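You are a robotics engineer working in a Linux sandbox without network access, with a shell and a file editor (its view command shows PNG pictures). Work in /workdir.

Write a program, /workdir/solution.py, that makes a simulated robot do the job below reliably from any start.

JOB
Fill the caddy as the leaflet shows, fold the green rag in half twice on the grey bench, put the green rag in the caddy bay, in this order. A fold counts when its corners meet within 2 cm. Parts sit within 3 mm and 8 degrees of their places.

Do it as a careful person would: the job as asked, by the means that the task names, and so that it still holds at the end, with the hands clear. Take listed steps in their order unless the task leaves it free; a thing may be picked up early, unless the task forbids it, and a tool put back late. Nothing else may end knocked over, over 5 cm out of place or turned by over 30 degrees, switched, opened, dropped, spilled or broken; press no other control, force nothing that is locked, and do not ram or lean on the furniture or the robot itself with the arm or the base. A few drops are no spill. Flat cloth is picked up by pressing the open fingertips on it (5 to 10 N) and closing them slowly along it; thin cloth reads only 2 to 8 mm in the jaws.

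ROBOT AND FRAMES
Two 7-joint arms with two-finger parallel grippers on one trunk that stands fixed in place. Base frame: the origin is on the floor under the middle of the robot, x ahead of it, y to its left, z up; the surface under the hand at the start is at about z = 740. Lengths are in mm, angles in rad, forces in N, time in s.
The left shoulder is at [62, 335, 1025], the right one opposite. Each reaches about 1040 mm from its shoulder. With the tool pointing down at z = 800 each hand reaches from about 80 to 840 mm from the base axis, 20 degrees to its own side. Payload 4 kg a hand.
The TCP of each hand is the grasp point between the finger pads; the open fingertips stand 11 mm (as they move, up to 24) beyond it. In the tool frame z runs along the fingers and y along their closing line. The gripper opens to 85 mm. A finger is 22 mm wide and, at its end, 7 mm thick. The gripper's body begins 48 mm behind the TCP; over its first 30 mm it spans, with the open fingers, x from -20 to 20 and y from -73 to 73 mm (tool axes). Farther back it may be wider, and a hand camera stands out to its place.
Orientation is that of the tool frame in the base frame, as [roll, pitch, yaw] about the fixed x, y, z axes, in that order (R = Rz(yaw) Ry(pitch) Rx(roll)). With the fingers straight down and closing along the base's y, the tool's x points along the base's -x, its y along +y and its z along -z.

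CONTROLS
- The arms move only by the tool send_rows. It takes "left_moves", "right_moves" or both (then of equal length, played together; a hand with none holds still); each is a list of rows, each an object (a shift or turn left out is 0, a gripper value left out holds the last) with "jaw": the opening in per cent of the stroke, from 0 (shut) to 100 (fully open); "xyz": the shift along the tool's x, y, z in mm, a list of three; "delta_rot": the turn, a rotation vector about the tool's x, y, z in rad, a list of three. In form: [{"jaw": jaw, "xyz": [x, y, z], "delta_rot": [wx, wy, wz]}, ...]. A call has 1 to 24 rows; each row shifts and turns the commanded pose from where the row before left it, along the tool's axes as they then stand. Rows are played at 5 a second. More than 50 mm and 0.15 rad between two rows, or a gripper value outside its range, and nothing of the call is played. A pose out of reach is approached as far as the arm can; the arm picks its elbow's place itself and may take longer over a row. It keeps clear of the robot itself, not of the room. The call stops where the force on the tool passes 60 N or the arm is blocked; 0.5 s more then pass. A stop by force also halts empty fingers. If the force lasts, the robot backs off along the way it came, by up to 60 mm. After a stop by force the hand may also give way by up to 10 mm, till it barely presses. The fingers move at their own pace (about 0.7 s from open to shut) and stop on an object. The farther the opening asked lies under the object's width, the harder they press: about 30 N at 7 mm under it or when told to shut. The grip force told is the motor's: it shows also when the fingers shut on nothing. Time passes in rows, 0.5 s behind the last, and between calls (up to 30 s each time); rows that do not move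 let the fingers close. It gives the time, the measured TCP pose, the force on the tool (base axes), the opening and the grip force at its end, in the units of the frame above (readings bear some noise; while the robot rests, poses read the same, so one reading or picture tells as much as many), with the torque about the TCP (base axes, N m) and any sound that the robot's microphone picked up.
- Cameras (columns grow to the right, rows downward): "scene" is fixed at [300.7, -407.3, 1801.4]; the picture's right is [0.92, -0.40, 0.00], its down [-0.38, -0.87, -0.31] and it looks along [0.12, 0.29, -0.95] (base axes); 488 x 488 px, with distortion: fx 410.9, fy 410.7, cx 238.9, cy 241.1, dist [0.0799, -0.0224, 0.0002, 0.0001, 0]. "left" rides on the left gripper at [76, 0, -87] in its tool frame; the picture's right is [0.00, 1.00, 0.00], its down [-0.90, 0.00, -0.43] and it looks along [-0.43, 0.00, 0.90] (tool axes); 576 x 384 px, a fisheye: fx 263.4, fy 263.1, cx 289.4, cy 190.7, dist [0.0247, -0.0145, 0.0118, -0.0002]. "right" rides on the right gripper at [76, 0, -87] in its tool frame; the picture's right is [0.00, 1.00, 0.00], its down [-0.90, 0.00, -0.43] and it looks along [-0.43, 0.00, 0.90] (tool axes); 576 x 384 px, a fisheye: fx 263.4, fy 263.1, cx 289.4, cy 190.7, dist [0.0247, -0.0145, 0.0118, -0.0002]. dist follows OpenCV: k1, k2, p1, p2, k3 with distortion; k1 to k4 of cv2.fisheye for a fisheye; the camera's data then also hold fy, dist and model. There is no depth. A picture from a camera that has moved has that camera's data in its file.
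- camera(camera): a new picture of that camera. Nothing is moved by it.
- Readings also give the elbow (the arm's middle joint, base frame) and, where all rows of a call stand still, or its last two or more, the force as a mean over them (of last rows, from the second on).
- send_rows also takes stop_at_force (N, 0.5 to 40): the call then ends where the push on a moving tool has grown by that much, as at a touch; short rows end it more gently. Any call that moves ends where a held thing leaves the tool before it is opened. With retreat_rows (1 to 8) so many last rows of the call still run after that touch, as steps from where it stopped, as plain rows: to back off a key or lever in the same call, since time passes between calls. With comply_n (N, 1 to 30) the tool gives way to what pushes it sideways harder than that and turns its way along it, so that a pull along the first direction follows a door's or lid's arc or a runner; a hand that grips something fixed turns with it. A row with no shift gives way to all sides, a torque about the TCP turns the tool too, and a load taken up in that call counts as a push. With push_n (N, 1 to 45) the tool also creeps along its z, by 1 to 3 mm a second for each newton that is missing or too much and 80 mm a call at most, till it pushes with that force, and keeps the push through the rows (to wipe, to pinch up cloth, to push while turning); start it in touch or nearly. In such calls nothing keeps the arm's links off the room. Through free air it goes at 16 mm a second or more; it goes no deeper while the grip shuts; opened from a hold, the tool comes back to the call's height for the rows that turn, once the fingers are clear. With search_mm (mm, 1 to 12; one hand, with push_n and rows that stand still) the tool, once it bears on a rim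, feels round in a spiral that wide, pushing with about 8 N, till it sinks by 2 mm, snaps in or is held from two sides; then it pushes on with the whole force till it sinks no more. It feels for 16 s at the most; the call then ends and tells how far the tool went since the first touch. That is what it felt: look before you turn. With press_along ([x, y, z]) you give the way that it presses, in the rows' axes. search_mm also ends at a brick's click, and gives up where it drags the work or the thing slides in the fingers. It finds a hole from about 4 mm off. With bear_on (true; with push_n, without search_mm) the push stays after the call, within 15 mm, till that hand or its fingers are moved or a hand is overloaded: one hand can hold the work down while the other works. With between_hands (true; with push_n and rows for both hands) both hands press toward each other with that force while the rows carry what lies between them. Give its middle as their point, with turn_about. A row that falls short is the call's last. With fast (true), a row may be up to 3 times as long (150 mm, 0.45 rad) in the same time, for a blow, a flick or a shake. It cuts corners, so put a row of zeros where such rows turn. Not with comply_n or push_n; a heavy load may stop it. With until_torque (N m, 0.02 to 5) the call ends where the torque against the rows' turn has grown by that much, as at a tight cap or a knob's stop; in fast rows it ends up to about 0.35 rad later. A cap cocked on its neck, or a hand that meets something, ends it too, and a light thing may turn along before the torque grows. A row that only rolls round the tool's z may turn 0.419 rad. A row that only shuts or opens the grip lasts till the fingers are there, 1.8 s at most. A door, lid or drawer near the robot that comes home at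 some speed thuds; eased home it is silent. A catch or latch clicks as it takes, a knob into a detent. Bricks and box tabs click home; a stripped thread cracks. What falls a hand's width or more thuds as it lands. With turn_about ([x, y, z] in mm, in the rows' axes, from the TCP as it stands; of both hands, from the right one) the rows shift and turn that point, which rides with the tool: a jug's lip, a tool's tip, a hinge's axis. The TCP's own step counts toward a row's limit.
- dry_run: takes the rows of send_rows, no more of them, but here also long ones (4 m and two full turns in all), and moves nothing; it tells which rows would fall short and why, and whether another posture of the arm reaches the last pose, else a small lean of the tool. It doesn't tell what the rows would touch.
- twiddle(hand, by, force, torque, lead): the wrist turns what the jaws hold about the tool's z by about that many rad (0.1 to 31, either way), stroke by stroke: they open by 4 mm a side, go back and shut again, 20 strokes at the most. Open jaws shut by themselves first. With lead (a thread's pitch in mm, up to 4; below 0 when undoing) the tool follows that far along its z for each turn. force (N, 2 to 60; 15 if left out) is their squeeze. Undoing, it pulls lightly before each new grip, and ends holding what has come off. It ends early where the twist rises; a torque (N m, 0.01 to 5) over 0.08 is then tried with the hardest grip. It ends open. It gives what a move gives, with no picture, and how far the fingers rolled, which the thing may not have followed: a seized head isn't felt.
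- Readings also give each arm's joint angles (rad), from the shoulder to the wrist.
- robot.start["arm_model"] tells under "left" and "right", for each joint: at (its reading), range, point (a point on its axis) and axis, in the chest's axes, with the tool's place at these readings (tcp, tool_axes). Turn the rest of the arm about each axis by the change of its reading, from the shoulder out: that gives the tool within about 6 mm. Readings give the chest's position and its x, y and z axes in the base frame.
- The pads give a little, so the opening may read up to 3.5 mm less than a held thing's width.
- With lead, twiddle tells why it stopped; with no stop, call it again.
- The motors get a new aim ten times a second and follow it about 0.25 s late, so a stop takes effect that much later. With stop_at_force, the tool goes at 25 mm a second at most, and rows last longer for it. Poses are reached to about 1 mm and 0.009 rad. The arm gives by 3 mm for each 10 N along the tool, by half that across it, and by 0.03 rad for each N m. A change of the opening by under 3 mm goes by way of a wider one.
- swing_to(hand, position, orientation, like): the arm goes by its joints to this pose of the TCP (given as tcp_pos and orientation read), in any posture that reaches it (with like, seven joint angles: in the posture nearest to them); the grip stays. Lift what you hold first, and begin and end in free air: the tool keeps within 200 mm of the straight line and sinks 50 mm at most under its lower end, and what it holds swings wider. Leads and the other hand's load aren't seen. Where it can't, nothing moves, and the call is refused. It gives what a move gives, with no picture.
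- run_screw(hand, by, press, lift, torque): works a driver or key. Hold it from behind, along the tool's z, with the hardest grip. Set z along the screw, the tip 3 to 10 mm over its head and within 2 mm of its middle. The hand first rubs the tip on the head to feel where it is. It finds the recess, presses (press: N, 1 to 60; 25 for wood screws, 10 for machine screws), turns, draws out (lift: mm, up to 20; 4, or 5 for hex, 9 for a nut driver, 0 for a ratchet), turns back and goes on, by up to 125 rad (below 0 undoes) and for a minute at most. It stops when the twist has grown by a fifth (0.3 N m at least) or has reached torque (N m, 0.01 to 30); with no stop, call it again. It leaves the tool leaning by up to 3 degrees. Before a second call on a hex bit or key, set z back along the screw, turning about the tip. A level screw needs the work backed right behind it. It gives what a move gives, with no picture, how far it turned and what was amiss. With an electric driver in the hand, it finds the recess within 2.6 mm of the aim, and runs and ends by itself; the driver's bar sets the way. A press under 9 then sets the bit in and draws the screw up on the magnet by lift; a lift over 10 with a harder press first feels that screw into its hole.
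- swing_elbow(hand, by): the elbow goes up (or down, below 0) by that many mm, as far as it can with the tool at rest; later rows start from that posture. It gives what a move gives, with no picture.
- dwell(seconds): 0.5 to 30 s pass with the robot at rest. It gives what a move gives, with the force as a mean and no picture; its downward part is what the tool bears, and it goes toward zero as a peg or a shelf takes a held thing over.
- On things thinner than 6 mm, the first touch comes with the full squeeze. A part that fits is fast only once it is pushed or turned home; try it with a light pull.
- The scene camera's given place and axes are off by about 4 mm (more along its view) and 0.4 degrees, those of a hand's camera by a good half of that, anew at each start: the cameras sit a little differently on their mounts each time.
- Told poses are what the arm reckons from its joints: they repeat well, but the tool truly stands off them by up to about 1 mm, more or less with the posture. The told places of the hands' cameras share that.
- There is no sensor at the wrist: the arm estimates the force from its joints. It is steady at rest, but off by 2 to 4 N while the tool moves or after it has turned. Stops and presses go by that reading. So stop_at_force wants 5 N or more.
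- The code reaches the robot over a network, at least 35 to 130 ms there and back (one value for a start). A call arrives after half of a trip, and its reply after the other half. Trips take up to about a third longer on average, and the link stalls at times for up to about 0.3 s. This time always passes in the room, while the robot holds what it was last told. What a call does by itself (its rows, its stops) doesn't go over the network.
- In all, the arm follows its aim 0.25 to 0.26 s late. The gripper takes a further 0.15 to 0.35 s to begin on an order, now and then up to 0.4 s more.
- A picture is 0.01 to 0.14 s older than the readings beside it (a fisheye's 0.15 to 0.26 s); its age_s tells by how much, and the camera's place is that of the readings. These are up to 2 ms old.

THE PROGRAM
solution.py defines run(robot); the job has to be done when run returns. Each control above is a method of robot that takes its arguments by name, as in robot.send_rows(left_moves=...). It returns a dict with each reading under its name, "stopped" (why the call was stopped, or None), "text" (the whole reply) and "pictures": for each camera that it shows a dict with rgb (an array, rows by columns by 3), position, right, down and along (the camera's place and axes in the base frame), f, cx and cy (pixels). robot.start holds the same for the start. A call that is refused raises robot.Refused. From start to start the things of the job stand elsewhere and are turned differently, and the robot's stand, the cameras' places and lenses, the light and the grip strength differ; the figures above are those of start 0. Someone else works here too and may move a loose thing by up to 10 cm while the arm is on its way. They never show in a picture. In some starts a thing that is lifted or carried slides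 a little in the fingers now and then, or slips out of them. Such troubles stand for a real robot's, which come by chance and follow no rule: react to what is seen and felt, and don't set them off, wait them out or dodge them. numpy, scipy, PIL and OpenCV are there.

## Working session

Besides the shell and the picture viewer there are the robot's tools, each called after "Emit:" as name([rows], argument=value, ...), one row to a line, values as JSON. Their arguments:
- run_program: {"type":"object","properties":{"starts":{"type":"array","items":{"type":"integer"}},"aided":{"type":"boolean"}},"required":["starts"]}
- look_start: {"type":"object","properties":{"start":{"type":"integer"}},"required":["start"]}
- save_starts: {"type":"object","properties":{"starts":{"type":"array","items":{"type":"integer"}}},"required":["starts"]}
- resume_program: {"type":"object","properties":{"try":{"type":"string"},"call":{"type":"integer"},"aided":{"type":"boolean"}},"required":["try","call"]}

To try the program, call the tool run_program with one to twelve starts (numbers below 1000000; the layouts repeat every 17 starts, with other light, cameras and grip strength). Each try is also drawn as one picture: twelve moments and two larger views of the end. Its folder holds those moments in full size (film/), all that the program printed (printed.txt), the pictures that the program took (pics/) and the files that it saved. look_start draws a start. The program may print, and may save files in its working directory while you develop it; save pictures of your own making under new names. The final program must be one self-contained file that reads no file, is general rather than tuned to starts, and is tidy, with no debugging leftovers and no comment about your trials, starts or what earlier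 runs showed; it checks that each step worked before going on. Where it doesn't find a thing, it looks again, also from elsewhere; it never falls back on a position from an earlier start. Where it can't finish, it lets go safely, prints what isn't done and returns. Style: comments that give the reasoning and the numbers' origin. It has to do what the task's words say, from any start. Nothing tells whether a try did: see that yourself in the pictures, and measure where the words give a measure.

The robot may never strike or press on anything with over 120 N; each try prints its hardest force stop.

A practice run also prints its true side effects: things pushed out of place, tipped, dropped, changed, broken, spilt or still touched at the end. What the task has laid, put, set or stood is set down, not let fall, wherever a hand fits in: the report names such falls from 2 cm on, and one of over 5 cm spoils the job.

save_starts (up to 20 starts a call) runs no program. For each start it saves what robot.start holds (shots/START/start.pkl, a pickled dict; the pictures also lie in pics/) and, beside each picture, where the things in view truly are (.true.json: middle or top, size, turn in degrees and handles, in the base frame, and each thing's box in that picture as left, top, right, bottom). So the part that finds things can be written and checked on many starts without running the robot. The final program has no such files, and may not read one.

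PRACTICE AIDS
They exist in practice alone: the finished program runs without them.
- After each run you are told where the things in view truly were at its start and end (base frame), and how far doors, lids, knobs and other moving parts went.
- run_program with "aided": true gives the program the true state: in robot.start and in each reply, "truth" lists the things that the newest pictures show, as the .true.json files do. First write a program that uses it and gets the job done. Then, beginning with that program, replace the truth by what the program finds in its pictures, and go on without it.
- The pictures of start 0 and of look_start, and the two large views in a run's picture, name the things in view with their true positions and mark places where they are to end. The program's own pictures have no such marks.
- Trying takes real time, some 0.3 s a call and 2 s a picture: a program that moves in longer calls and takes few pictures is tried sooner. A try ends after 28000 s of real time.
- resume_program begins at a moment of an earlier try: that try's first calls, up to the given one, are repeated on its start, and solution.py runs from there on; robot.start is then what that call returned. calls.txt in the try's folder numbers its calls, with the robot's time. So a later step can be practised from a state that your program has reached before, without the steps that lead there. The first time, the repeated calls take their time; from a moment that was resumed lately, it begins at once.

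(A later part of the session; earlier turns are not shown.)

```bash
cd /workdir/dev; sed -n 420,620p p50_rag.py; cat dbg.py dbg_rag.py t_rag.py t_site.py
```

```text
        left, right = self.left, self.right
        ends = [(c.p, unit(c.ahead + c.back)) for c in sheet.corners()][attempt % 3:]
        first, way = self.draw_out(ends + [sheet.end(heading(2.4 * (attempt + k))) for k in range(8)])
        if left.width > self.MANY:  # the pinch has kept folds together
            self.let_go(left)
            sheet = self.look_down(left, first + 170 * way, 480)
            self.draw_out([sheet.end(-heading(angle_of(way) + off)) for off in (0, 0.5, -0.5)])
        tip, inward = self.look_down(right, first + 130 * way, 380, 0.6).end(-way)
        self.take(Hold(right, tip + 32 * inward, inward))
        self.lay_out(245, self.near + 305, self.near + 20)
        self.let_go(left)
        sheet = self.look_down(left, np.array([self.near + 170, right.tip[1] + 200, BENCH]), 480)
        tip = sheet.end(AHEAD)[0]
        edge = (tip - right.tip) * [1, 1, 0]
        if sheet.area < 0.65 * RAG ** 2 and norm(edge) > 160:
            ridge = heading(max(angle_of(edge), 0.3))
            self.peel(left, tip - 22 * unit(edge), np.cross(UP, ridge), ridge, toward(-ridge, self.apart(norm(edge) - 60)))
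            self.lay_out(255, self.near - 15, self.near + 290)
        self.let_go(*[hand for hand in self.rig.hands if hand.width < 20])

    def edge_holds(self, sheet, way):
        """Pinches at both ends of the longest straight edge that faces ahead (1) or back (-1)."""
        for first, last in sorted(sheet.runs(), key=lambda run: run[0] - run[1]):
            e = unit(sheet.along(last) - sheet.along(first))
            a, b = sheet.inset(first, 1, e), sheet.inset(last, -1, e)
            if way * e[1] > 0.7 and last - first > 85 and a is not None and b is not None:
                with contextlib.suppress(Blocked):
                    return self.across(a, b)
        return None

    def spread(self, tries=0):
        """Work the rag flat; gives the holds on its middle line.

        Once it is open, so many `tries` are spent on hanging it from the edge
        that has trailed. It is laid down towards that edge's side: else the
        strip outside the pinches would come to lie folded back.
        """
        trailed = -1
        for attempt in range(20):
            try:
                sheet = self.see(self.near + 155, self.mid, 510)
                for run in sheet.runs():
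                    ends = sheet.midline(*run)
                    if ends:
                        with contextlib.suppress(Blocked):
                            return self.middle_holds(*ends)
                tries -= 1
                for way in (trailed, -1) * (tries >= 0):
                    holds = self.edge_holds(sheet, way)
                    if holds:
                        self.take(*holds)
                        self.lay_out(245, self.near + 170 - 150 * way, self.near + 170 + 150 * way)
                        self.let_go(self.left, self.right)
                        trailed = -way
                        break
                else:
                    self.open_up(sheet, attempt)
                    tries, trailed = 3, -1
            except Trouble as trouble:
                self.recover(trouble)
        raise Trouble("the rag could not be spread")

    def recover(self, trouble):
        """Set down whatever the hands hold, on the free part of the bench."""
        print("rag:", trouble)
        rig = self.rig
        high = [hand for hand in rig.hands if 0.5 < hand.width < 15 and hand.tip[2] > BENCH + 60]
        for hand in rig.hands:
            if hand not in high:
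                hand.grip(45)
        with contextlib.suppress(Trouble):
            if len(high) == 2:
                self.abreast(max(norm(self.left.tip - self.right.tip) - 10, 88), (self.near + 230, 20, 150))
            elif high:
                hand, way = high[0], high[0] is self.left
                down = np.array([self.near + 200, self.mid + (90 if way else -90), BENCH + 30])
                hand.go(hand.tip_at(at_height(down, hand.tip[2]) - 120 * AHEAD), hand.tip_at(down, speed=150))
        for hand in high:
            hand.grip(45)

    # -- folding

    def middle_holds(self, a, b):
        e = unit(b - a)
        # The half that lands first goes round the outside of the bend and comes
        # out some mm short, so it is given that much more.
        shift = np.cross(UP, e) * np.sign(np.cross(UP, e)[0]) * SHIFT
        return self.across(a + 20 * e + shift, b - 20 * e + shift)

    def fold_once(self, holds):
        """Lift the flat cloth by its middle line: the halves hang side by side."""
        self.take(*holds)
        self.lay_out(RAG / 2 - self.PLEAT, self.site.front + 35, self.site.front + 205, self.high + 5)
        self.let_go(self.left, self.right, sweep=40 * AHEAD, width=26)

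    def half(self):
        """The once-folded rag: sheet, middle, and the way along the crease."""
        sheet = self.see(self.site.front + 150, self.high - 100, 300, room=600)
        middle, axis, long, short, filled = sheet.rectangle()
        if not (RAG - 20 < long < RAG + 10 and RAG / 2 - 16 < short < RAG / 2 + 11 and filled > 0.87):
            raise Trouble(f"the first fold came out {long:.0f} by {short:.0f} mm")
        return sheet, middle, axis * np.sign(axis[1])

    def take_overhang(self, edge, out):
        """Grip the cloth that juts over the bench at `edge`, one finger from below.

        On the bench a fingertip rides over the lowest layer; here it gets under all.
        """
        left, side, width = self.left, angle_of(np.cross(out, UP)), 80.0
        jut = edge[1] - self.high

        def goal(y, z, width, speed):  # for the tip of the lower pad
            pad = at_height(edge, BENCH + z) + (y - jut) * out
            pose = left.least_lean(lambda R: pad - R @ [0, -width / 2, finger_length(width)], side,
                                   along=side, tilt=toward(-out, 0.9))
            return Goal(*pose, jaw=width, speed=speed)

        under = -0.8 * jut - 16  # the slanted pad then passes beneath the cloth's edge
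        left.go(goal(jut + 22, 170, width, 200), goal(jut + 22, 30, width, 200),
                goal(jut + 22, under, width, 100))
        left.go(goal(11, under, width, 50), goal(6, 2, width, 50),
                *[goal(5, 2, w, 50) for w in np.linspace(width, 0, 11)[1:]], touching=["bench"])
        left.grip(0)
        if left.width < self.HELD:
            raise Trouble("the fingers missed the rag's end")

    def rolled(self, point, way, roll, side, speed=90):
        """The goal for the left fingertips at a point, with the wrist tipped along a way."""
        return self.left.tip_at(point, side, speed, along=side, tilt=toward(-way, roll))

    def fold_again(self):
        """Carry the half's left end over onto the right one.

        It is first drawn out so far that the new crease comes to jut over the
        bench's side: only there can all four layers be gripped as they lie.
        """
        left = self.left
        sheet, middle, e = self.half()
        n = np.cross(e, UP)
        free, taken = (sheet.near_corner(middle + way * RAG / 2 * e - RAG / 4 * n, way * e, n) for way in (-1, 1))
        # The pale hem lies outside the green that was measured, at one end or the other.
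        hem = LINE * (sheet.hem(free + 115 * n, free + 5 * n) > 0.45)
        self.take_overhang(taken + 62 * n, e)
        side, across, length = left.side, (left.tip - taken) @ n, (left.tip - free) @ e + hem
        origin = at_height(left.tip + e * (self.high - left.tip[1]) / e[1], BENCH)

        def at(y, z, roll, speed=90):
            return self.rolled(origin + y * e + z * UP, e, roll, side, speed)

        left.go(at(15, 35, 0.7), at(100, 95, 0.3), at(60, 108, 0.1), at(self.JUT + 10, 110, 0.0), touching=["bench"])
        guess = origin + (self.JUT - RAG / 2) * e - across * n
        free = Sheet(left.look()).near_corner(guess, -e, n)
        origin = at_height(free, BENCH) + across * n + (RAG - length - hem) * e
        left.go(at(88, 98, -0.3), at(38, 62, -0.8), at(6, 36, -0.9), at(-LAST, 19, -0.9), touching=["bench"])
        self.slip_off(left)

    def quarter(self):
        sheet = self.see(self.site.front + 150, self.high - 50, 280, room=600)
        middle, axis, long, short, filled = sheet.rectangle()
        if not (short > RAG / 2 - 20 and long < RAG / 2 + 14 and filled > 0.88):
            raise Trouble(f"the second fold came out {long:.0f} by {short:.0f} mm")
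        return sheet, middle, axis

    # -- stowing

    def bay_goals(self, hang):
        """The way down behind the bay's wall, over it and across the bay, the rag trailing."""
        caddy = self.site.caddy
        ways = sorted((heading(caddy.yaw + k * np.pi / 2) for k in (1, -1)), key=lambda u: -u @ heading(0.4))
        stops = [(-125, hang + 45), (-125, hang + 12), (-85, hang + 5), (-40, hang - 22), (15, 48),
                 (hang - RAG / 4 - 14, 15)]
        for way in ways:
            with contextlib.suppress(Blocked):
                side = angle_of(way) - np.pi / 2
                goals = [self.rolled(caddy.bay + x * way + z * UP, way, 0.0, side) for x, z in stops]
                if min(self.rig.gap({self.left: self.left.balls(goal.p, goal.R, 32, laden=False)}, ["bay"])[0]
                       for goal in goals) > 3:
                    return way, goals
        raise Trouble("the hand does not fit into the bay")

    def stow(self):
        """Take the folded rag by its last crease and lay it in the bay."""
        left = self.left
        sheet, middle, axis = self.quarter()
        out = min((axis, -axis, np.cross(UP, axis), np.cross(axis, UP)), key=lambda u: -u[1])
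        self.take_overhang(sheet.border(middle + RAG / 4 * out, out, 40), out)
        hang = (left.tip - sheet.border(middle - RAG / 4 * out, -out, 40)) @ out
        left.go(self.rolled(left.tip + 55 * UP, out, 0.6, left.side), left.tip_at(left.tip + 300 * UP),
                touching=["bench"])
        way, goals = self.bay_goals(hang)
        left.load = np.array([(x, 0, Hand.SHUT + hang - 22, 22) for x in range(-60, 61, 30)], float)
        try:
            left.travel(goals[0])
        finally:
            left.load = np.empty((0, 4))
        self.rig.wait(1.0)
        left.go(*goals[1:], touching=["bay"])
        self.let_go(left, sweep=36 * way + 22 * UP)


# ---- development hooks (not part of the final program)
import time as _time, pickle as _pickle, json as _json, traceback as _tb
_T0=_time.time()
np.set_printoptions(precision=1,suppress=True,linewidth=200)
_N=[0]; _K=[0]; _TRUTH={}
_oldcall=Rig.call
_LOG=open('log.jsonl','w'); _OUT=open('out.txt','w'); _print=print
def print(*a,**k): _print(*a,file=_OUT,flush=True)
def _call(self,control,**a):
    _N[0]+=1
    rep=_oldcall(self,control,**a)
    for t in rep.get('truth') or []: _TRUTH[t['name']]=t
    if rep.get('stopped') and 'as was asked' not in rep['stopped']: print(f'  !{_N[0]} STOP',rep['stopped'][:160])
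    if control=='send_rows':
        extra=[k+': '+str(v) for k,v in rep.items() if not k.startswith(('head pan','left_','right_','chest','truth','pictures','text','stopped','clock')) and 'joints allow' not in k and not k.startswith(('stop','hardest'))]
        if extra: print(f'  !{_N[0]}',[e.replace('approached as far as the arm can','').replace('(1 is at the shoulder)','')[:200] for e in extra])
    rec={k:v for k,v in rep.items() if k not in('pictures','text')}
    rec['n']=_N[0]; rec['control']=control; rec['real']=round(_time.time()-_T0,1)
    rec['args']={k:v for k,v in a.items() if not k.endswith('_moves')}
    if control=='camera':
        _K[0]+=1; _pickle.dump((rep['pictures'][a['camera']],rep.get('truth'),{**{k:v for k,v in self.readings.items() if k.startswith(('left_','right_'))},'mount':getattr(self,a['camera']).mount if a['camera']!='scene' else None}),open(f"v{_K[0]:03d}_{_N[0]}{a['camera'][0]}.pkl",'wb'))
    _LOG.write(_json.dumps(rec,default=str)+'\n'); _LOG.flush()
    return rep
Rig.call=_call
_oldinit=Rig.__init__
def _init(self,robot): _pickle.dump({k:v for k,v in robot.start.items() if k!='pictures'},open('start.pkl','wb')); _oldinit(self,robot)
Rig.__init__=_init
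def T(rig,name):
    for t in rig.readings.get('truth') or []: _TRUTH[t['name']]=t
    return _TRUTH.get(name)
def note(rig,*a): print(f"[{_N[0]} v{_K[0]} t={rig.readings['clock']:.0f}]",*a)
def corners(rig):
    t=T(rig,'green rag'); return np.array(t['own_corners']) if t else None
def spread4(rig):
    c=corners(rig); d=np.linalg.norm(c[:,None,:2]-c[None,:,:2],axis=2); o=np.argsort(c[:,2]); r=(c-c.mean(0)).round().astype(int)
    return f"max {d.max():.0f} x {r[:,0].tolist()} y {r[:,1].tolist()} z {(c[:,2]-740).astype(int).tolist()}"
def hook(cls,name,after=None,before=None):
    old=getattr(cls,name)
    def new(self,*a,**k):
        if before: before(self,*a,**k)
        r=old(self,*a,**k)
        if after: after(self,r,*a,**k)
        return r
    setattr(cls,name,new)
def _take(s,r,holds,push):
    c=corners(s.rig); out=[]
    for h in holds:
        w=h.hand.width
        d=np.linalg.norm(c-h.hand.tip,axis=1); out.append(f"{h.hand.name[0].upper()} w{w} c{d.argmin()}@{d.min():.0f}")
    note(s.rig,'pinch',push,*out)
hook(RagWork,'close_on',_take)
hook(RagWork,'lay_out',lambda s,r,hang,start,end,*a,**k: note(s.rig,f'laid{"<" if end<start else ">"} span {norm(s.left.tip-s.right.tip):.0f} open {T(s.rig,"green rag")["lies_open"]}',s.left.width,s.right.width))
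hook(RagWork,'open_up',before=lambda s,*a: note(s.rig,'OPEN'))
def _half(s,r):
    c=corners(s.rig); o=np.argsort(c[:,1]); out=[]
    top=s.__dict__.get('_near')
    for i,j in (o[:2],o[2:]):
        if top is not None and j in top: i,j=j,i
        out.append((c[i]-c[j])[:2].astype(int).tolist())
    s._order=o
    note(s.rig,'HALF top-bottom',out,'z',(c[:,2]-740).astype(int).tolist(),np.round(r[0].rectangle()[2:],2))
hook(RagWork,'half',_half)
def _once(s,holds):
    ends=[h.p for h in holds]
    c=corners(s.rig); o=np.argsort(c[:,0])[:2]; s._near=list(o); e=unit(ends[1]-ends[0]); n=np.cross(UP,e); n*=np.sign(n[0])
    note(s.rig,'FOLD1 line at',sorted(round(float((ends[np.argmin([norm(p-c[i]) for p in ends])]-c[i])@n),1) for i in o),'z',(c[:,2]-740).astype(int).tolist())
hook(RagWork,'fold_once',before=_once)
def _f2(s):
    c=corners(s.rig); o=s._order
    return f"moved-fixed {(c[o[:2]].mean(0)-c[o[2:]].mean(0)).round().astype(int).tolist()} "+spread4(s.rig)
hook(RagWork,'slip_off',lambda s,r,h,*a: note(s.rig,'off',_f2(s)),lambda s,h,*a: note(s.rig,'held',h.width,_f2(s)))
hook(RagWork,'quarter',lambda s,r: note(s.rig,'QUARTER',np.round(r[0].rectangle()[2:],2),_f2(s)))
hook(RagWork,'bay_goals',lambda s,r,h: note(s.rig,'BAY',round(h),round(angle_of(r[0]),1),round(wrap(split_pose(r[1][-1].R)[1]-angle_of(r[0])),1),round(float(r[1][-1].R[:,2]@-r[0]),2),s.left.width,(corners(s.rig)-s.left.tip).round().astype(int).T.tolist()))
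def _stowed(s,r):
    t=T(s.rig,'green rag'); note(s.rig,'STOWED',spread4(s.rig),'centre',np.array(t['centre'])-s.site.caddy.bay,t.get('size'),t['lies_open'])
hook(RagWork,'stow',_stowed)
LAST,BROLL,SHIFT=VAR[:3]
class Enough(Exception): pass
def layout(rig):
    c=T(rig,'paint caddy')
    if c is None: rig.right.look(); c=T(rig,'paint caddy')
    return int(np.argmin([abs(l[2]-c['centre'][0])+abs(l[3]-c['centre'][1])+abs(l[4]-c['yaw']) for l in _LAY]))
def run(robot):
    rig=Rig(robot)
    try:
        k=layout(rig); site=true_site(rig,k); site.filled=[]
        for h in rig.hands: site.go_home(h)
        w=RagWork(rig,site); note(rig,'layout',k)
        def late(s,x,y,d,**k):
            if rig.readings['clock']>VAR[3] and d>400: raise Enough
        hook(RagWork,'see',before=late)
        for attempt in range(2):
            try:
                w.fold_once(w.spread(2*attempt)); w.fold_again(); w.stow(); rig.left.view(site.caddy.bay,270,(0.0,0.7,-0.7)); note(rig,'END',spread4(rig)); break
            except Trouble as e: note(rig,'TROUBLE',e); w.recover(e)
    except Trouble as e: note(rig,'TROUBLE',e)
    except Enough: note(rig,'TIME')
    except Exception: print(_tb.format_exc()[-900:])
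_LAY=[[725, -20, 492, -81, -95, 811, -142, -83], [775, -70, 553, -85, 72, 873, -187, -80], [775, -70, 552, 28, 104, 870, -170, -71], [675, -170, 438, -218, 102, 762, -254, -90], [625, -20, 414, -33, 79, 701, -119, -96], [775, -170, 495, -194, 78, 813, -254, -79], [775, -70, 551, -118, -97, 847, -185, -100], [725, -120, 503, -161, 74, 818, -218, -100], [775, -120, 525, -154, 66, 852, -236, -95], [725, -120, 487, -159, 96, 739, -217, -86], [675, -220, 469, -215, -79, 762, -331, -86], [775, -120, 535, -97, -99, 825, -234, -91], [725, -70, 489, -94, 72, 779, -157, -92], [625, -70, 386, -133, 111, 710, -179, -76], [775, -170, 512, -195, -91, 857, -284, -96], [775, -70, 530, -130, 178, 853, -194, -90], [775, -120, 547, -159, -97, 853, -209, -107]]
def virtual_fill(site):
    site.filled=list(SHAPES); site.set_caddy(site.caddy.R,site.caddy.t)
def true_site(rig,k):
    bx,by,cx,cy,ca,lx,ly,la=_LAY[k]; site=Site(rig)
    site.front,site.left,site.wall=bx-415,by+620,by-620
    site.solids.update({"bench":[Box([bx,by,700],[830,1240,40])],"wall":[Box([700,site.wall-50,0],[2000,100,2500])],"next table":[Box([site.front+645,site.left+405,700],[800,800,40])]})
    site.set_caddy(turn(UP*np.radians(ca)),np.array([cx,cy,740.])); virtual_fill(site)
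    R=turn(UP*np.radians(la+90)); f=np.array([lx,ly,740.])-R[:,0]*67; leaning=R@axes_along(LEAFLET_UP)
    site.solids["leaflet"]=[Box(f+20*leaning[:,0],[40,420,297],leaning),Box(f+120*R[:,0],[150,420,100],R)]
    return site
```

```bash
cd /workdir/dev; cat p38_site.py p40_parts.py
```

```text
# ---------------------------------------------------------------- the site

class Site:
    """The bench and what stands on it, as the hands' cameras find them."""

    def __init__(self, rig):
        self.rig, self.solids = rig, rig.room.solids
        self.parts = [Part(name) for name in SHAPES]
        self.caddy = None
        self.filled = []  # names of the parts that sit in their holes

    def survey(self):
        rig = self.rig
        for hand in rig.hands:
            self.go_home(hand)
        left, right = rig.left.look(), rig.right.look()
        self.find_bench(left, right)
        self.find_caddy(right)
        views = self.overview()
        self.find_leaflet(views)
        self.calibrate(rig.right, [right] + views)
        self.go_home(rig.right, -450)
        self.calibrate(rig.left, [left])
        self.go_home(rig.left)
        self.find_bench(left, right)

    def go_home(self, hand, y=None):
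        """High over the bench's middle, elbow up and the camera facing ahead."""
        y = (300 if hand is self.rig.left else -300) if y is None else y
        hand.travel(hand.tip_at(np.array([450.0, y, 1060.0]), 0.0), jaw=Hand.STROKE)
        q = hand.posture(hand.p, hand.R)
        if q is not None and np.abs(q - hand.q).max() > 0.8:
            self.rig.call("swing_to", hand=hand.name, position=hand.p.tolist(),
                          orientation=hand.read("orientation").tolist(), like=q.tolist())

    def looks(self, hand, places, distance, sides):
        """Views of places (behind the bench's front, y), as far as the hand can take them."""
        for x, y in places:
            with contextlib.suppress(Blocked):
                yield hand.view(np.array([self.front + x, y, BENCH]), distance, sides)

    def find_bench(self, left, right):
        """Each edge is sought outwards from under the hands."""
        self.front = 440 - bench_edge(left, np.array([440, 80, BENCH]), -AHEAD, 300 * LEFT)
        self.left = 300 + bench_edge(left, np.array([self.front + 15, 300, BENCH]), LEFT, 200 * AHEAD)
        self.wall = -480 - bench_edge(right, np.array([self.front + 15, -480, BENCH]), -LEFT, 280 * AHEAD)
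        # The bench is 830 mm deep; a table as high adjoins it from 245 mm behind its front.
        self.solids.update({
            "bench": [Box([self.front + 415, (self.left + self.wall) / 2, BENCH - 40],
                          [830, self.left - self.wall, 40])],
            "next table": [Box([self.front + 645, self.left + 405, BENCH - 40], [800, 800, 40])],
            "wall": [Box([700, self.wall - 50, 0], [2000, 100, 2500])]})

    def set_caddy(self, R, t):
        self.caddy = Caddy(R, t)
        self.solids.update(self.caddy.solids())
        for part in self.parts:
            if part.name in self.filled:
                part.foot, part.axis = self.caddy.seat(part.name), UP
                self.note(part)

    def find_caddy(self, *views):
        """Find the caddy anywhere on the bench: in the views given, else in new ones.

        The holes tell its ends apart. Once those are known, its outline will do.
        """
        shape, yaws = Caddy.shape(), np.arange(60) * np.pi / 30
        if self.caddy:
            shape, yaws = Caddy.shape(Caddy.HOLES), self.caddy.yaw + np.arange(-10, 11) * np.pi / 30
        fresh = self.looks(self.rig.right, ((200, -120), (130, -20), (300, -260)), 430, (0.0, 0.7, -0.7))
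        for view in itertools.chain(views, fresh):
            seen, R, t = hunt([view], shape, np.array([self.front + 240, -100, 0]), (210, 330), yaws)
            if seen > 0.55:
                return self.set_caddy(R, t)
        raise Trouble("the caddy is not in view")

    def track_caddy(self, view):
        """Follow the caddy's small shifts; tells whether it is still there."""
        _, R, t = settle([view], Caddy.shape(self.filled), self.caddy.R, self.caddy.t)
        there = evidence([view], Caddy.shape(Caddy.HOLES), R, t)[0] > 0.35
        if there:
            self.set_caddy(R, t)
        return there

    def overview(self, sides=(0.0, 0.7, -0.7)):
        """Four views of the bench's right half; the last ones also show the leaflet's foot."""
        y = self.caddy.t[1]
        places = ((110, y - 170), (110, self.wall + 180), (310, self.wall + 180), (340, y - 130))
        return list(self.looks(self.rig.right, places, 410, sides))

    def find_leaflet(self, views):
        fresh = self.looks(self.rig.right, ((380, -150), (380, -300)), 480, (0.0, 0.7, -0.7))
        for group in itertools.chain([views], ([view] for view in fresh)):
            seen, R, t = hunt(group, leaflet_shape(), np.array([self.front + 400, -200, 0]), (160, 300),
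                              np.linspace(-0.7, 0.7, 23))
            if seen > 0.4:
                leaning = R @ axes_along(LEAFLET_UP)
                self.solids["leaflet"] = [Box(t + 20 * leaning[:, 0], [40, 420, 297], leaning),
                                          Box(t + 120 * R[:, 0], [150, 420, 100], R)]
                return
        raise Trouble("the leaflet is not in view")

    def calibrate(self, hand, views):
        """Find how a camera sits on its mount: only then do all its views of the caddy agree.

        The views turn and shift, as turning about one point would leave the camera's roll open.
        """
        for distance, side, y in ((300, -1.4, 40), (220, 1.4, -40)):
            target = self.caddy.point(-100, y, Caddy.DECK)
            views = views + [hand.view(target, distance, hand.bearing(target) + side * np.array([1, 0.6, 0]))]
        R, t = self.caddy.R, self.caddy.t

        def pose(x):
            for view in views:
                view.remount(x[3:])
            return turn(UP * x[2]) @ R, t + [x[0], x[1], 0]

        # The task tells the mounts' errors: some 2 mm, more along the view, and 0.25 degrees.
        shape = Caddy.shape(self.filled)
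        x = fit(views, shape, pose, np.array([10, 10, 0.1, 3, 3, 5, 0.004, 0.004, 0.004]), (7, 5, 3, 2))
        if min(evidence([view], shape, *pose(x))[0] for view in views[-2:]) < 0.4:
            raise Trouble("the caddy has moved between two pictures")
        hand.mount = x[3:]
        self.set_caddy(*pose(x))

    def note(self, part):
        """Enter a part, as it now stands, among the obstacles."""
        self.solids[part.name] = [] if part.foot is None else part.solids()

    def seated(self, part, *views):
        """Whether a part shows in its hole, which leaves it no room to be 3 mm or 8 degrees off."""
        places = [lattice(self.caddy.seat(part.name) + z * UP, 2, 1) for z in (-1.5, 0, 1.5)]
        return search(views, part.shape.sunk(), [np.eye(3)], np.vstack(places), 2)[0] > 0.3

    def spot_parts(self, parts, views, near=None):
        """Find parts in some views; the grey bottle comes last, as its cap is like the others'."""
        def allowed(points):
            taken = [solid.distance(points) < 6 for name in (*SHAPES, "leaflet")
                     for solid in self.solids.get(name, [])]
            return (((near or self.solids["bench"][0]).distance(points * [1, 1, 0] + BENCH * UP) < 25)
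                    & (points[..., 0] < self.front + 560) & ~np.any(taken, axis=0))

        for part in parts:
            self.solids.pop(part.name, None)
        for part in sorted(parts, key=lambda part: part.name == "grey bottle"):
            part.find(views, allowed, self.caddy)
            if part.seen > Part.SEEN:
                self.note(part)

    def find_parts(self):
        """Find all loose parts. Doubtful ones get a closer look, missing ones a look from elsewhere."""
        hand, parts = self.rig.right, [part for part in self.parts if part.name not in self.filled]
        for attempt, sides in enumerate(((0.0, 0.7, -0.7), (1.4, 0.7, 0.0), (-1.4, -0.7, 0.0))):
            views = self.overview(sides)
            if attempt:
                places = ((300, self.caddy.t[1] + 80), (110, self.caddy.t[1] + 80))
                views += self.looks(hand, places, 410, sides)
            elif not self.track_caddy(views[0]):
                self.find_caddy(*views[:1])
            self.spot_parts(parts, views)
            if "board" not in self.solids:
                self.find_board(views)
            for part in parts:
                if part.foot is not None and part.seen < Part.SURE:
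                    place = [part.middle[:2] - [self.front, 0]]
                    close = [view for side in (-1, 1) for view in self.looks(
                        hand, place, 300, hand.bearing(part.foot) + side * np.array([1.2, 0.6, 0]))]
                    self.spot_parts([part], close or views, Rod(at_height(part.middle, BENCH), UP, 1, 55))
            parts = [part for part in parts if part.seen <= Part.SEEN]
            for part in parts:
                part.foot = None
            if not parts:
                return

    def find_board(self, views):
        """The brush starts in a socket near the middle of the bottle board."""
        brush = next(part for part in self.parts if part.name == "brush")
        if brush.seen > Part.SEEN:
            seen, R, t = hunt(views, board_shape(), brush.foot, 15, np.arange(30) * np.pi / 30)
            self.solids["board"] = [Box(t, [190, 130, Part.BOARD], R)] * (seen > 0.4)
            self.solids["socket"] = [Rod(brush.foot, UP, 18, 10)]

    def free_spots(self, near):
        """Bare places on the bench to set a part down, the nearest first."""
        spots = lattice(np.array([self.front + 280, self.wall + 330, BENCH]), (215, 240), 24)
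        others = [solid for name, solids in self.solids.items() if name != "bench" for solid in solids]
        spots = spots[np.min([solid.distance(spots + 5 * UP) for solid in others], axis=0) > 48]
        return spots[np.argsort(np.linalg.norm(spots - near, axis=1))]


# ------------------------------------------------------- filling the caddy

class Grasp:
    """A way to hold a part across its axis.

    The tool leans by `lean` from the axis, and its fingertips stand `depth`
    beyond the axis point `height` above the foot.
    """

    def __init__(self, part, height, depth, lean):
        self.part, self.height, self.depth, self.lean = part, height, depth, lean
        self.width = 2 * part.shape.radius

    def pose(self, foot, axis, side):
        R = axes_along(axis) @ tool_down(side, self.lean)
        return foot + self.height * axis + (self.depth - finger_length(self.width)) * R[:, 2], R

    def lowest(self, foot, axis, side):
        """Height of the lowest corner of the opened fingertips."""
        R = self.pose(foot, axis, side)[1]
        return (foot[2] + self.height * axis[2] + self.depth * R[2, 2]
                - np.abs(R[2, :2]) @ [11, self.width / 2 + 15])


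def along_pads(R):
    """The way up that runs along the pads, and so past what is between them."""
    return unit(UP - R[2, 1] * R[:, 1])


class PartWork:
    """Puts the parts into their holes with the right hand."""

    # Where the pads meet each part's axis: on its full width, and clear of the 18 mm deep holes.
    HEIGHTS = {"bottle": 37.0, "brush": 90.0, "cup": 39.0, "jar": 33.0}
    PLAY = 16.0  # the fingers open so much wider than the part
    SIDES = np.arange(24) * np.pi / 12

    def __init__(self, rig, site):
        self.rig, self.site, self.hand = rig, site, rig.right
        self.grasp = None
        self.held = None  # foot and axis of the held part in the tool frame

    # -- planning

    def room_at(self, grasp, foot, axis, side):
        """A mark for a pose of the hand: its clearance there and just above, or -inf."""
        hand, (p, R) = self.hand, grasp.pose(foot, axis, side)
        lifts = (0, 35, 80)
        ease = min(hand.ease(p + z * UP, R) for z in lifts)
        if ease < 0.08:
            return -np.inf
        balls = hand.balls(p, R, grasp.width + self.PLAY, laden=False)
        # Setting a part upright later swings what is far from the fingers.
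        balls[:, 3] += 0.08 * np.clip(np.linalg.norm(balls[:, :3] - p, axis=1) - 100, 0, 200)
        gap = self.rig.room.gap(balls[40:], [grasp.part.name])[0]  # fingertips are kept up by their depth
        for z in lifts:
            if gap > 1:
                gap = min(gap, self.rig.gap({hand: balls + [*z * along_pads(R), 0]}, [grasp.part.name, "bench", "deck"])[0])
        return min(gap, 14) + 3 * min(ease, 0.5) if gap > 1 else -np.inf

    def best_side(self, grasp, foot, axis, ground):
        """The roomiest side for a grasp whose fingertips stay above a ground, as (mark, side)."""
        sides = [side for side in angle_of(axis) + self.SIDES if grasp.lowest(foot, axis, side) > ground]
        return max([(-np.inf, 0.0)] + [(self.room_at(grasp, foot, axis, side), side) for side in sides])

    def choose(self, part, leans, places):
        """The first grasp with good room at the part and at one of the places, else the roomiest.

        A place is (foot, axis, height of its ground). Gives the grasp, its side and the place.
        """
        ground = part.foot[2] - part.shape.radius * norm(part.axis[:2]) + 1
        best = (0, None)
        for lean, depth in itertools.product(leans, (11, 7, 3) + (1,) * (part.name == "brush")):
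            grasp = Grasp(part, self.height(part), depth, lean)
            mark, side = self.best_side(grasp, part.foot, part.axis, ground)
            for place in places:
                if mark > best[0]:
                    both = min(mark, self.best_side(grasp, *place)[0])
                    best = (both, (grasp, side, place)) if both > best[0] else best
                if best[0] > 7:
                    return best[1]
        return best[1]

    def slot(self, part):
        caddy = self.site.caddy
        return caddy.seat(part.name), UP, caddy.hole(part.name)[2] + 3

    def stands(self, part):
        """Places to stand a part up on the bench; the brush does not stand by itself."""
        spots = self.site.free_spots(part.foot)
        spots = spots[np.linalg.norm(spots - part.foot, axis=1) > 60 * (part.tilt < 0.06)]
        return [(spot, UP, BENCH + 3) for spot in spots[::len(spots) // 20 + 1]] * (part.name != "brush")

    def beds(self, part):
        """Places to lay a part down, crosswise to the arm: only so can it be stood up from there."""
        spots = self.site.free_spots(np.array([560, -370, BENCH]))[:120:8]
        grasps = [Grasp(part, self.height(part), 1, lean) for lean in (0.9, -0.9, 1.35, -1.35)]
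        for spot, side in itertools.product(spots, (1.6, -1.6, 2.1, -2.1)):
            way = heading(self.hand.bearing(spot) + side)
            bed = (spot + part.shape.radius * UP - part.shape.height / 2 * way, way, BENCH + 1)
            goal = self.slot(part) if part.name == "brush" else (spot, UP, BENCH + 3)
            lying = np.linspace([*bed[0], 0], [*bed[0] + part.shape.height * way, 0], 8)
            if self.rig.room.gap(lying, ["bench", part.name])[0] > part.shape.radius + 15 and any(
                    all(self.best_side(grasp, *place)[0] > 6 for place in (bed, goal)) for grasp in grasps):
                yield bed

    def height(self, part):
        """Off the middle, a part that does not stand would swing between the pads."""
        height = self.HEIGHTS[part.name.split()[-1]]
        return height if part.tilt < 0.06 or part.name == "brush" else min(height, 0.6 * part.shape.height)

    def plan(self, part):
        """Straight into the hole if the part stands; else it is first stood up on the bench.

        Gives the grasp, its side, and the place on the bench if there is one.
        """
        leans = sorted(np.arange(-1.65, 1.7, 0.15), key=abs)
        if part.tilt < 0.06 or part.name == "brush":
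            choice = self.choose(part, leans, [self.slot(part)])
            if choice:
                return (*choice[:2], None)
        choice = self.choose(part, leans[:17], self.stands(part))
        if not choice and part.tilt > 1:
            leans = [way * (np.pi / 2 + off) for off in (0, 0.25, -0.25, 0.5, -0.5, 0.7) for way in (1, -1)]
            choice = self.choose(part, leans, list(itertools.islice(self.beds(part), 8)))
        if not choice:
            raise Trouble(f"the hand finds no room to move the {part.name}")
        return choice

    # -- moves

    def creep(self, p, R, step):
        """Go straight to a pose in short rows; tells whether a touch ended that.

        The force reading jumps where the joints change their way, so a touch has to repeat itself.
        """
        last = None
        for _ in range(5):
            if not self.hand.go(Goal(p, R, speed=5 * step), touching=list(self.site.solids), stop_at_force=6):
                return False
            if last is not None and norm(self.hand.p - last) < 1.5:
                break
            last, step = self.hand.p, min(step, 2)
        return True

    def put_at(self, p, R):
        """A short move, with what it misses made up for: poses are reached to only 1 mm."""
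        for _ in range(2):
            if norm(p - self.hand.p) > 0.3:
                self.hand.go(Goal(p, R, speed=70), touching=list(self.site.solids))

    def lift(self, by):
        self.hand.go(Goal(self.hand.p + by * UP, speed=60), touching=list(self.site.solids))

    def check(self, part):
        """Measure a part again from close by."""
        slack = [4, 4, 0.01, 1e-4, 1e-4] if part.tilt < 0.06 else [2, 2, 2, 0.04, 0.04]
        views = [self.hand.look()]
        seen, foot, axis = max((part.refine(views, part.foot, axes_along(part.axis), slack, reaches)
                                for reaches in ((7, 4, 2.5), (3, 2.5))), key=lambda find: find[0])
        if seen < 0.22:
            raise Trouble(f"the {part.name} is not where it was")
        part.foot, part.axis = foot, axis

    def pick(self, grasp, side):
        hand, part, self.grasp = self.hand, grasp.part, grasp
        p, R = grasp.pose(part.foot, part.axis, side)
        top = max(part.foot[2], part.foot[2] + part.shape.height * part.axis[2]) + part.shape.radius
        above = (top + 5 - grasp.lowest(part.foot, part.axis, side)) * along_pads(R)
        hand.travel(Goal(p + above, R), jaw=grasp.width + self.PLAY)
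        self.check(part)
        p, R = grasp.pose(part.foot, part.axis, side)
        self.put_at(p + above, R)
        if self.creep(p, R, 5) and norm(hand.p - p) > 4:
            raise Trouble(f"the fingers met something beside the {part.name}")
        self.put_at(p, R)
        hand.grip(0)
        if not self.gripping():
            raise Trouble(f"the fingers missed the {part.name}")
        # The jaws have centred the part and set it square to themselves.
        flat = np.array([1, 0, 1])
        point = (part.foot + grasp.height * part.axis - hand.p) @ hand.R * flat
        axis = unit(part.axis @ hand.R * flat)
        self.hold(point - grasp.height * axis, axis)
        self.site.solids.pop(part.name)
        self.lift(28)

    def gripping(self):
        """The pads give, so the opening may read up to 3.5 mm under the part's width."""
        return -4 < self.hand.width - self.grasp.width < 2.5

    def hold(self, foot, axis):
        self.held, shape = (foot, axis), self.grasp.part.shape
        heights = np.linspace(shape.radius, shape.height - shape.radius, 6)
        self.hand.load = np.column_stack([foot + heights[:, None] * axis, np.full(6, 1.2 * shape.radius)])

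    foot = property(lambda self: self.hand.p + self.hand.R @ self.held[0])

    def carrying(self, foot, axis, side):
        """The hand's pose that brings the part, as it really is held, to a place."""
        R = self.grasp.pose(foot, axis, side)[1]
        R = turn(np.cross(R @ self.held[1], axis)) @ R
        return foot - R @ self.held[0], R

    def release(self):
        hand, part = self.hand, self.grasp.part
        if self.held:
            part.foot, part.axis = self.foot, hand.R @ self.held[1]
        hand.grip(self.grasp.width + self.PLAY - 4)
        self.grasp, self.held, hand.load = None, None, np.empty((0, 4))
        top = part.foot[2] + part.shape.height * max(part.axis[2], 0) + part.shape.radius
        self.lift(max(top + 15 - hand.tip[2], 5))
        self.site.note(part)

    def lower(self, place, side, beyond):
        """Carry the part over a place (foot, axis) and lower it till it touches."""
        foot, axis = place
        self.hand.travel(Goal(*self.carrying(foot + 35 * UP, axis, side)))
        if not self.gripping():
            raise Trouble(f"the {self.grasp.part.name} has slipped")
        self.creep(*self.carrying(foot - beyond * UP, axis, side), 2)

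    def set_down(self, foot, axis, ground):
        self.lower((foot, axis), self.best_side(self.grasp, foot, axis, ground)[1], 8)
        self.release()

    def gauge(self):
        """Measure how the part sits in the fingers: it may have slid down or swung between the pads.

        One view leaves its distance open, so its foot is first set on the bay's plain floor.
        """
        hand, grasp, bay = self.hand, self.grasp, self.site.caddy.bay
        self.lower((bay, UP), self.best_side(grasp, bay, UP, bay[2])[1], 10)
        pads, pivot = hand.R[:, 1], self.foot + grasp.height * UP
        poses = [(turn(pads * angle), at_height(pivot + shift * np.cross(UP, pads), bay[2]))
                 for angle in np.arange(-0.4, 0.41, 0.01) for shift in np.arange(-7, 7.1, 0.5)]
        poses = [(R, t - R[:, 2] * [1, 1, 0] * (pivot[2] - bay[2]) / R[2, 2]) for R, t in poses]
        R, foot = poses[np.argmax(sharpness(hand.look(), grasp.part.shape, poses, pads))]
        self.hold((foot - hand.p) @ hand.R, R[:, 2] @ hand.R)
        self.lift(10)

    def insert(self):
        """The holes are only 1 mm wider than the parts, whose feet are chamfered by 1.5 mm.

        So the first aim is by sight; after a miss the grasp is measured and the hole is felt for.
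        """
        hand, site, part = self.hand, self.site, self.grasp.part
        side = self.best_side(self.grasp, *self.slot(part))[1]
        halfway = BENCH + (Caddy.DECK + Caddy.FLOOR) / 2

        def over(height, off=0):
            return self.carrying(site.caddy.hole(part.name) + height * UP + off, UP, side)

        for offsets in ([0], [0], 1.3 * spokes(side + np.arange(4) * np.pi / 2)):
            hand.travel(Goal(*over(30)))
            if not self.gripping() or not site.track_caddy(hand.look()):
                raise Trouble(f"the {part.name} or the caddy is not where it was")
            for off in offsets:
                if not self.creep(*over(6, off), 4):
                    self.put_at(*over(6, off))
                    self.creep(*over(-26, off), 1.6)
                # Feeling round would swing the long brush between the pads.
                if halfway < self.foot[2] < BENCH + Caddy.DECK + 2 and part.name != "brush":
                    self.rig.send({hand: [{}] * 3}, push_n=8, search_mm=3,
                                  press_along=(-UP @ hand.R).tolist())
                if self.foot[2] < halfway:
                    return self.release()
                self.lift(over(7)[0][2] - hand.p[2] if len(offsets) > 1 else 25)
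            if len(offsets) == 1:
                self.gauge()
        raise Trouble(f"the {part.name} does not go into its hole")

    def deliver(self):
        """Insert the held part; after a failure, find the caddy anew and try once more."""
        try:
            self.insert()
        except Trouble as trouble:
            if not self.gripping():
                raise
            print(f"trying again: {trouble}")
            self.lift(30)
            self.site.find_caddy()
            self.insert()

    def let_go(self):
        """Free the hand after a failure: what it still holds is set down on the bench."""
        if self.held and self.gripping():
            part = self.grasp.part
            self.lift(25)
            for place in itertools.chain(self.stands(part), self.beds(part)):
                if self.best_side(self.grasp, *place)[0] > 3:
                    with contextlib.suppress(Blocked):
                        return self.set_down(*place)
            self.creep(self.hand.p + (BENCH - self.foot[2]) * UP, None, 3)
        if self.grasp:
            self.release()

    def move(self, part):
        """Take a part one step on; tells whether it then sits in its hole."""
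        if part.foot is None:
            raise Trouble(f"the {part.name} is not in view")
        if part.tilt < 0.12 and norm(part.foot - self.site.caddy.seat(part.name)) < 4:
            return True
        grasp, side, place = self.plan(part)
        self.pick(grasp, side)
        if place:
            self.set_down(*place)
            return False
        self.deliver()
        return self.site.seated(part, self.hand.look()) or self.site.seated(
            part, self.hand.view(part.middle, 280, self.hand.bearing(part.foot) + np.array([0.7, 0, -0.7])))

    def fill(self):
        """All parts in the leaflet's order. Whenever things have changed, they are looked at anew."""
        site = self.site
        site.find_parts()
        for part in site.parts:
            for _ in range(6):
                try:
                    if part.name in site.filled or self.move(part):
                        break
                except Trouble as trouble:
                    print(f"trying again: {trouble}")
                    self.let_go()
                site.find_parts()
            else:
                raise Trouble(f"the {part.name} is not in its hole")
            site.filled.append(part.name)
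```

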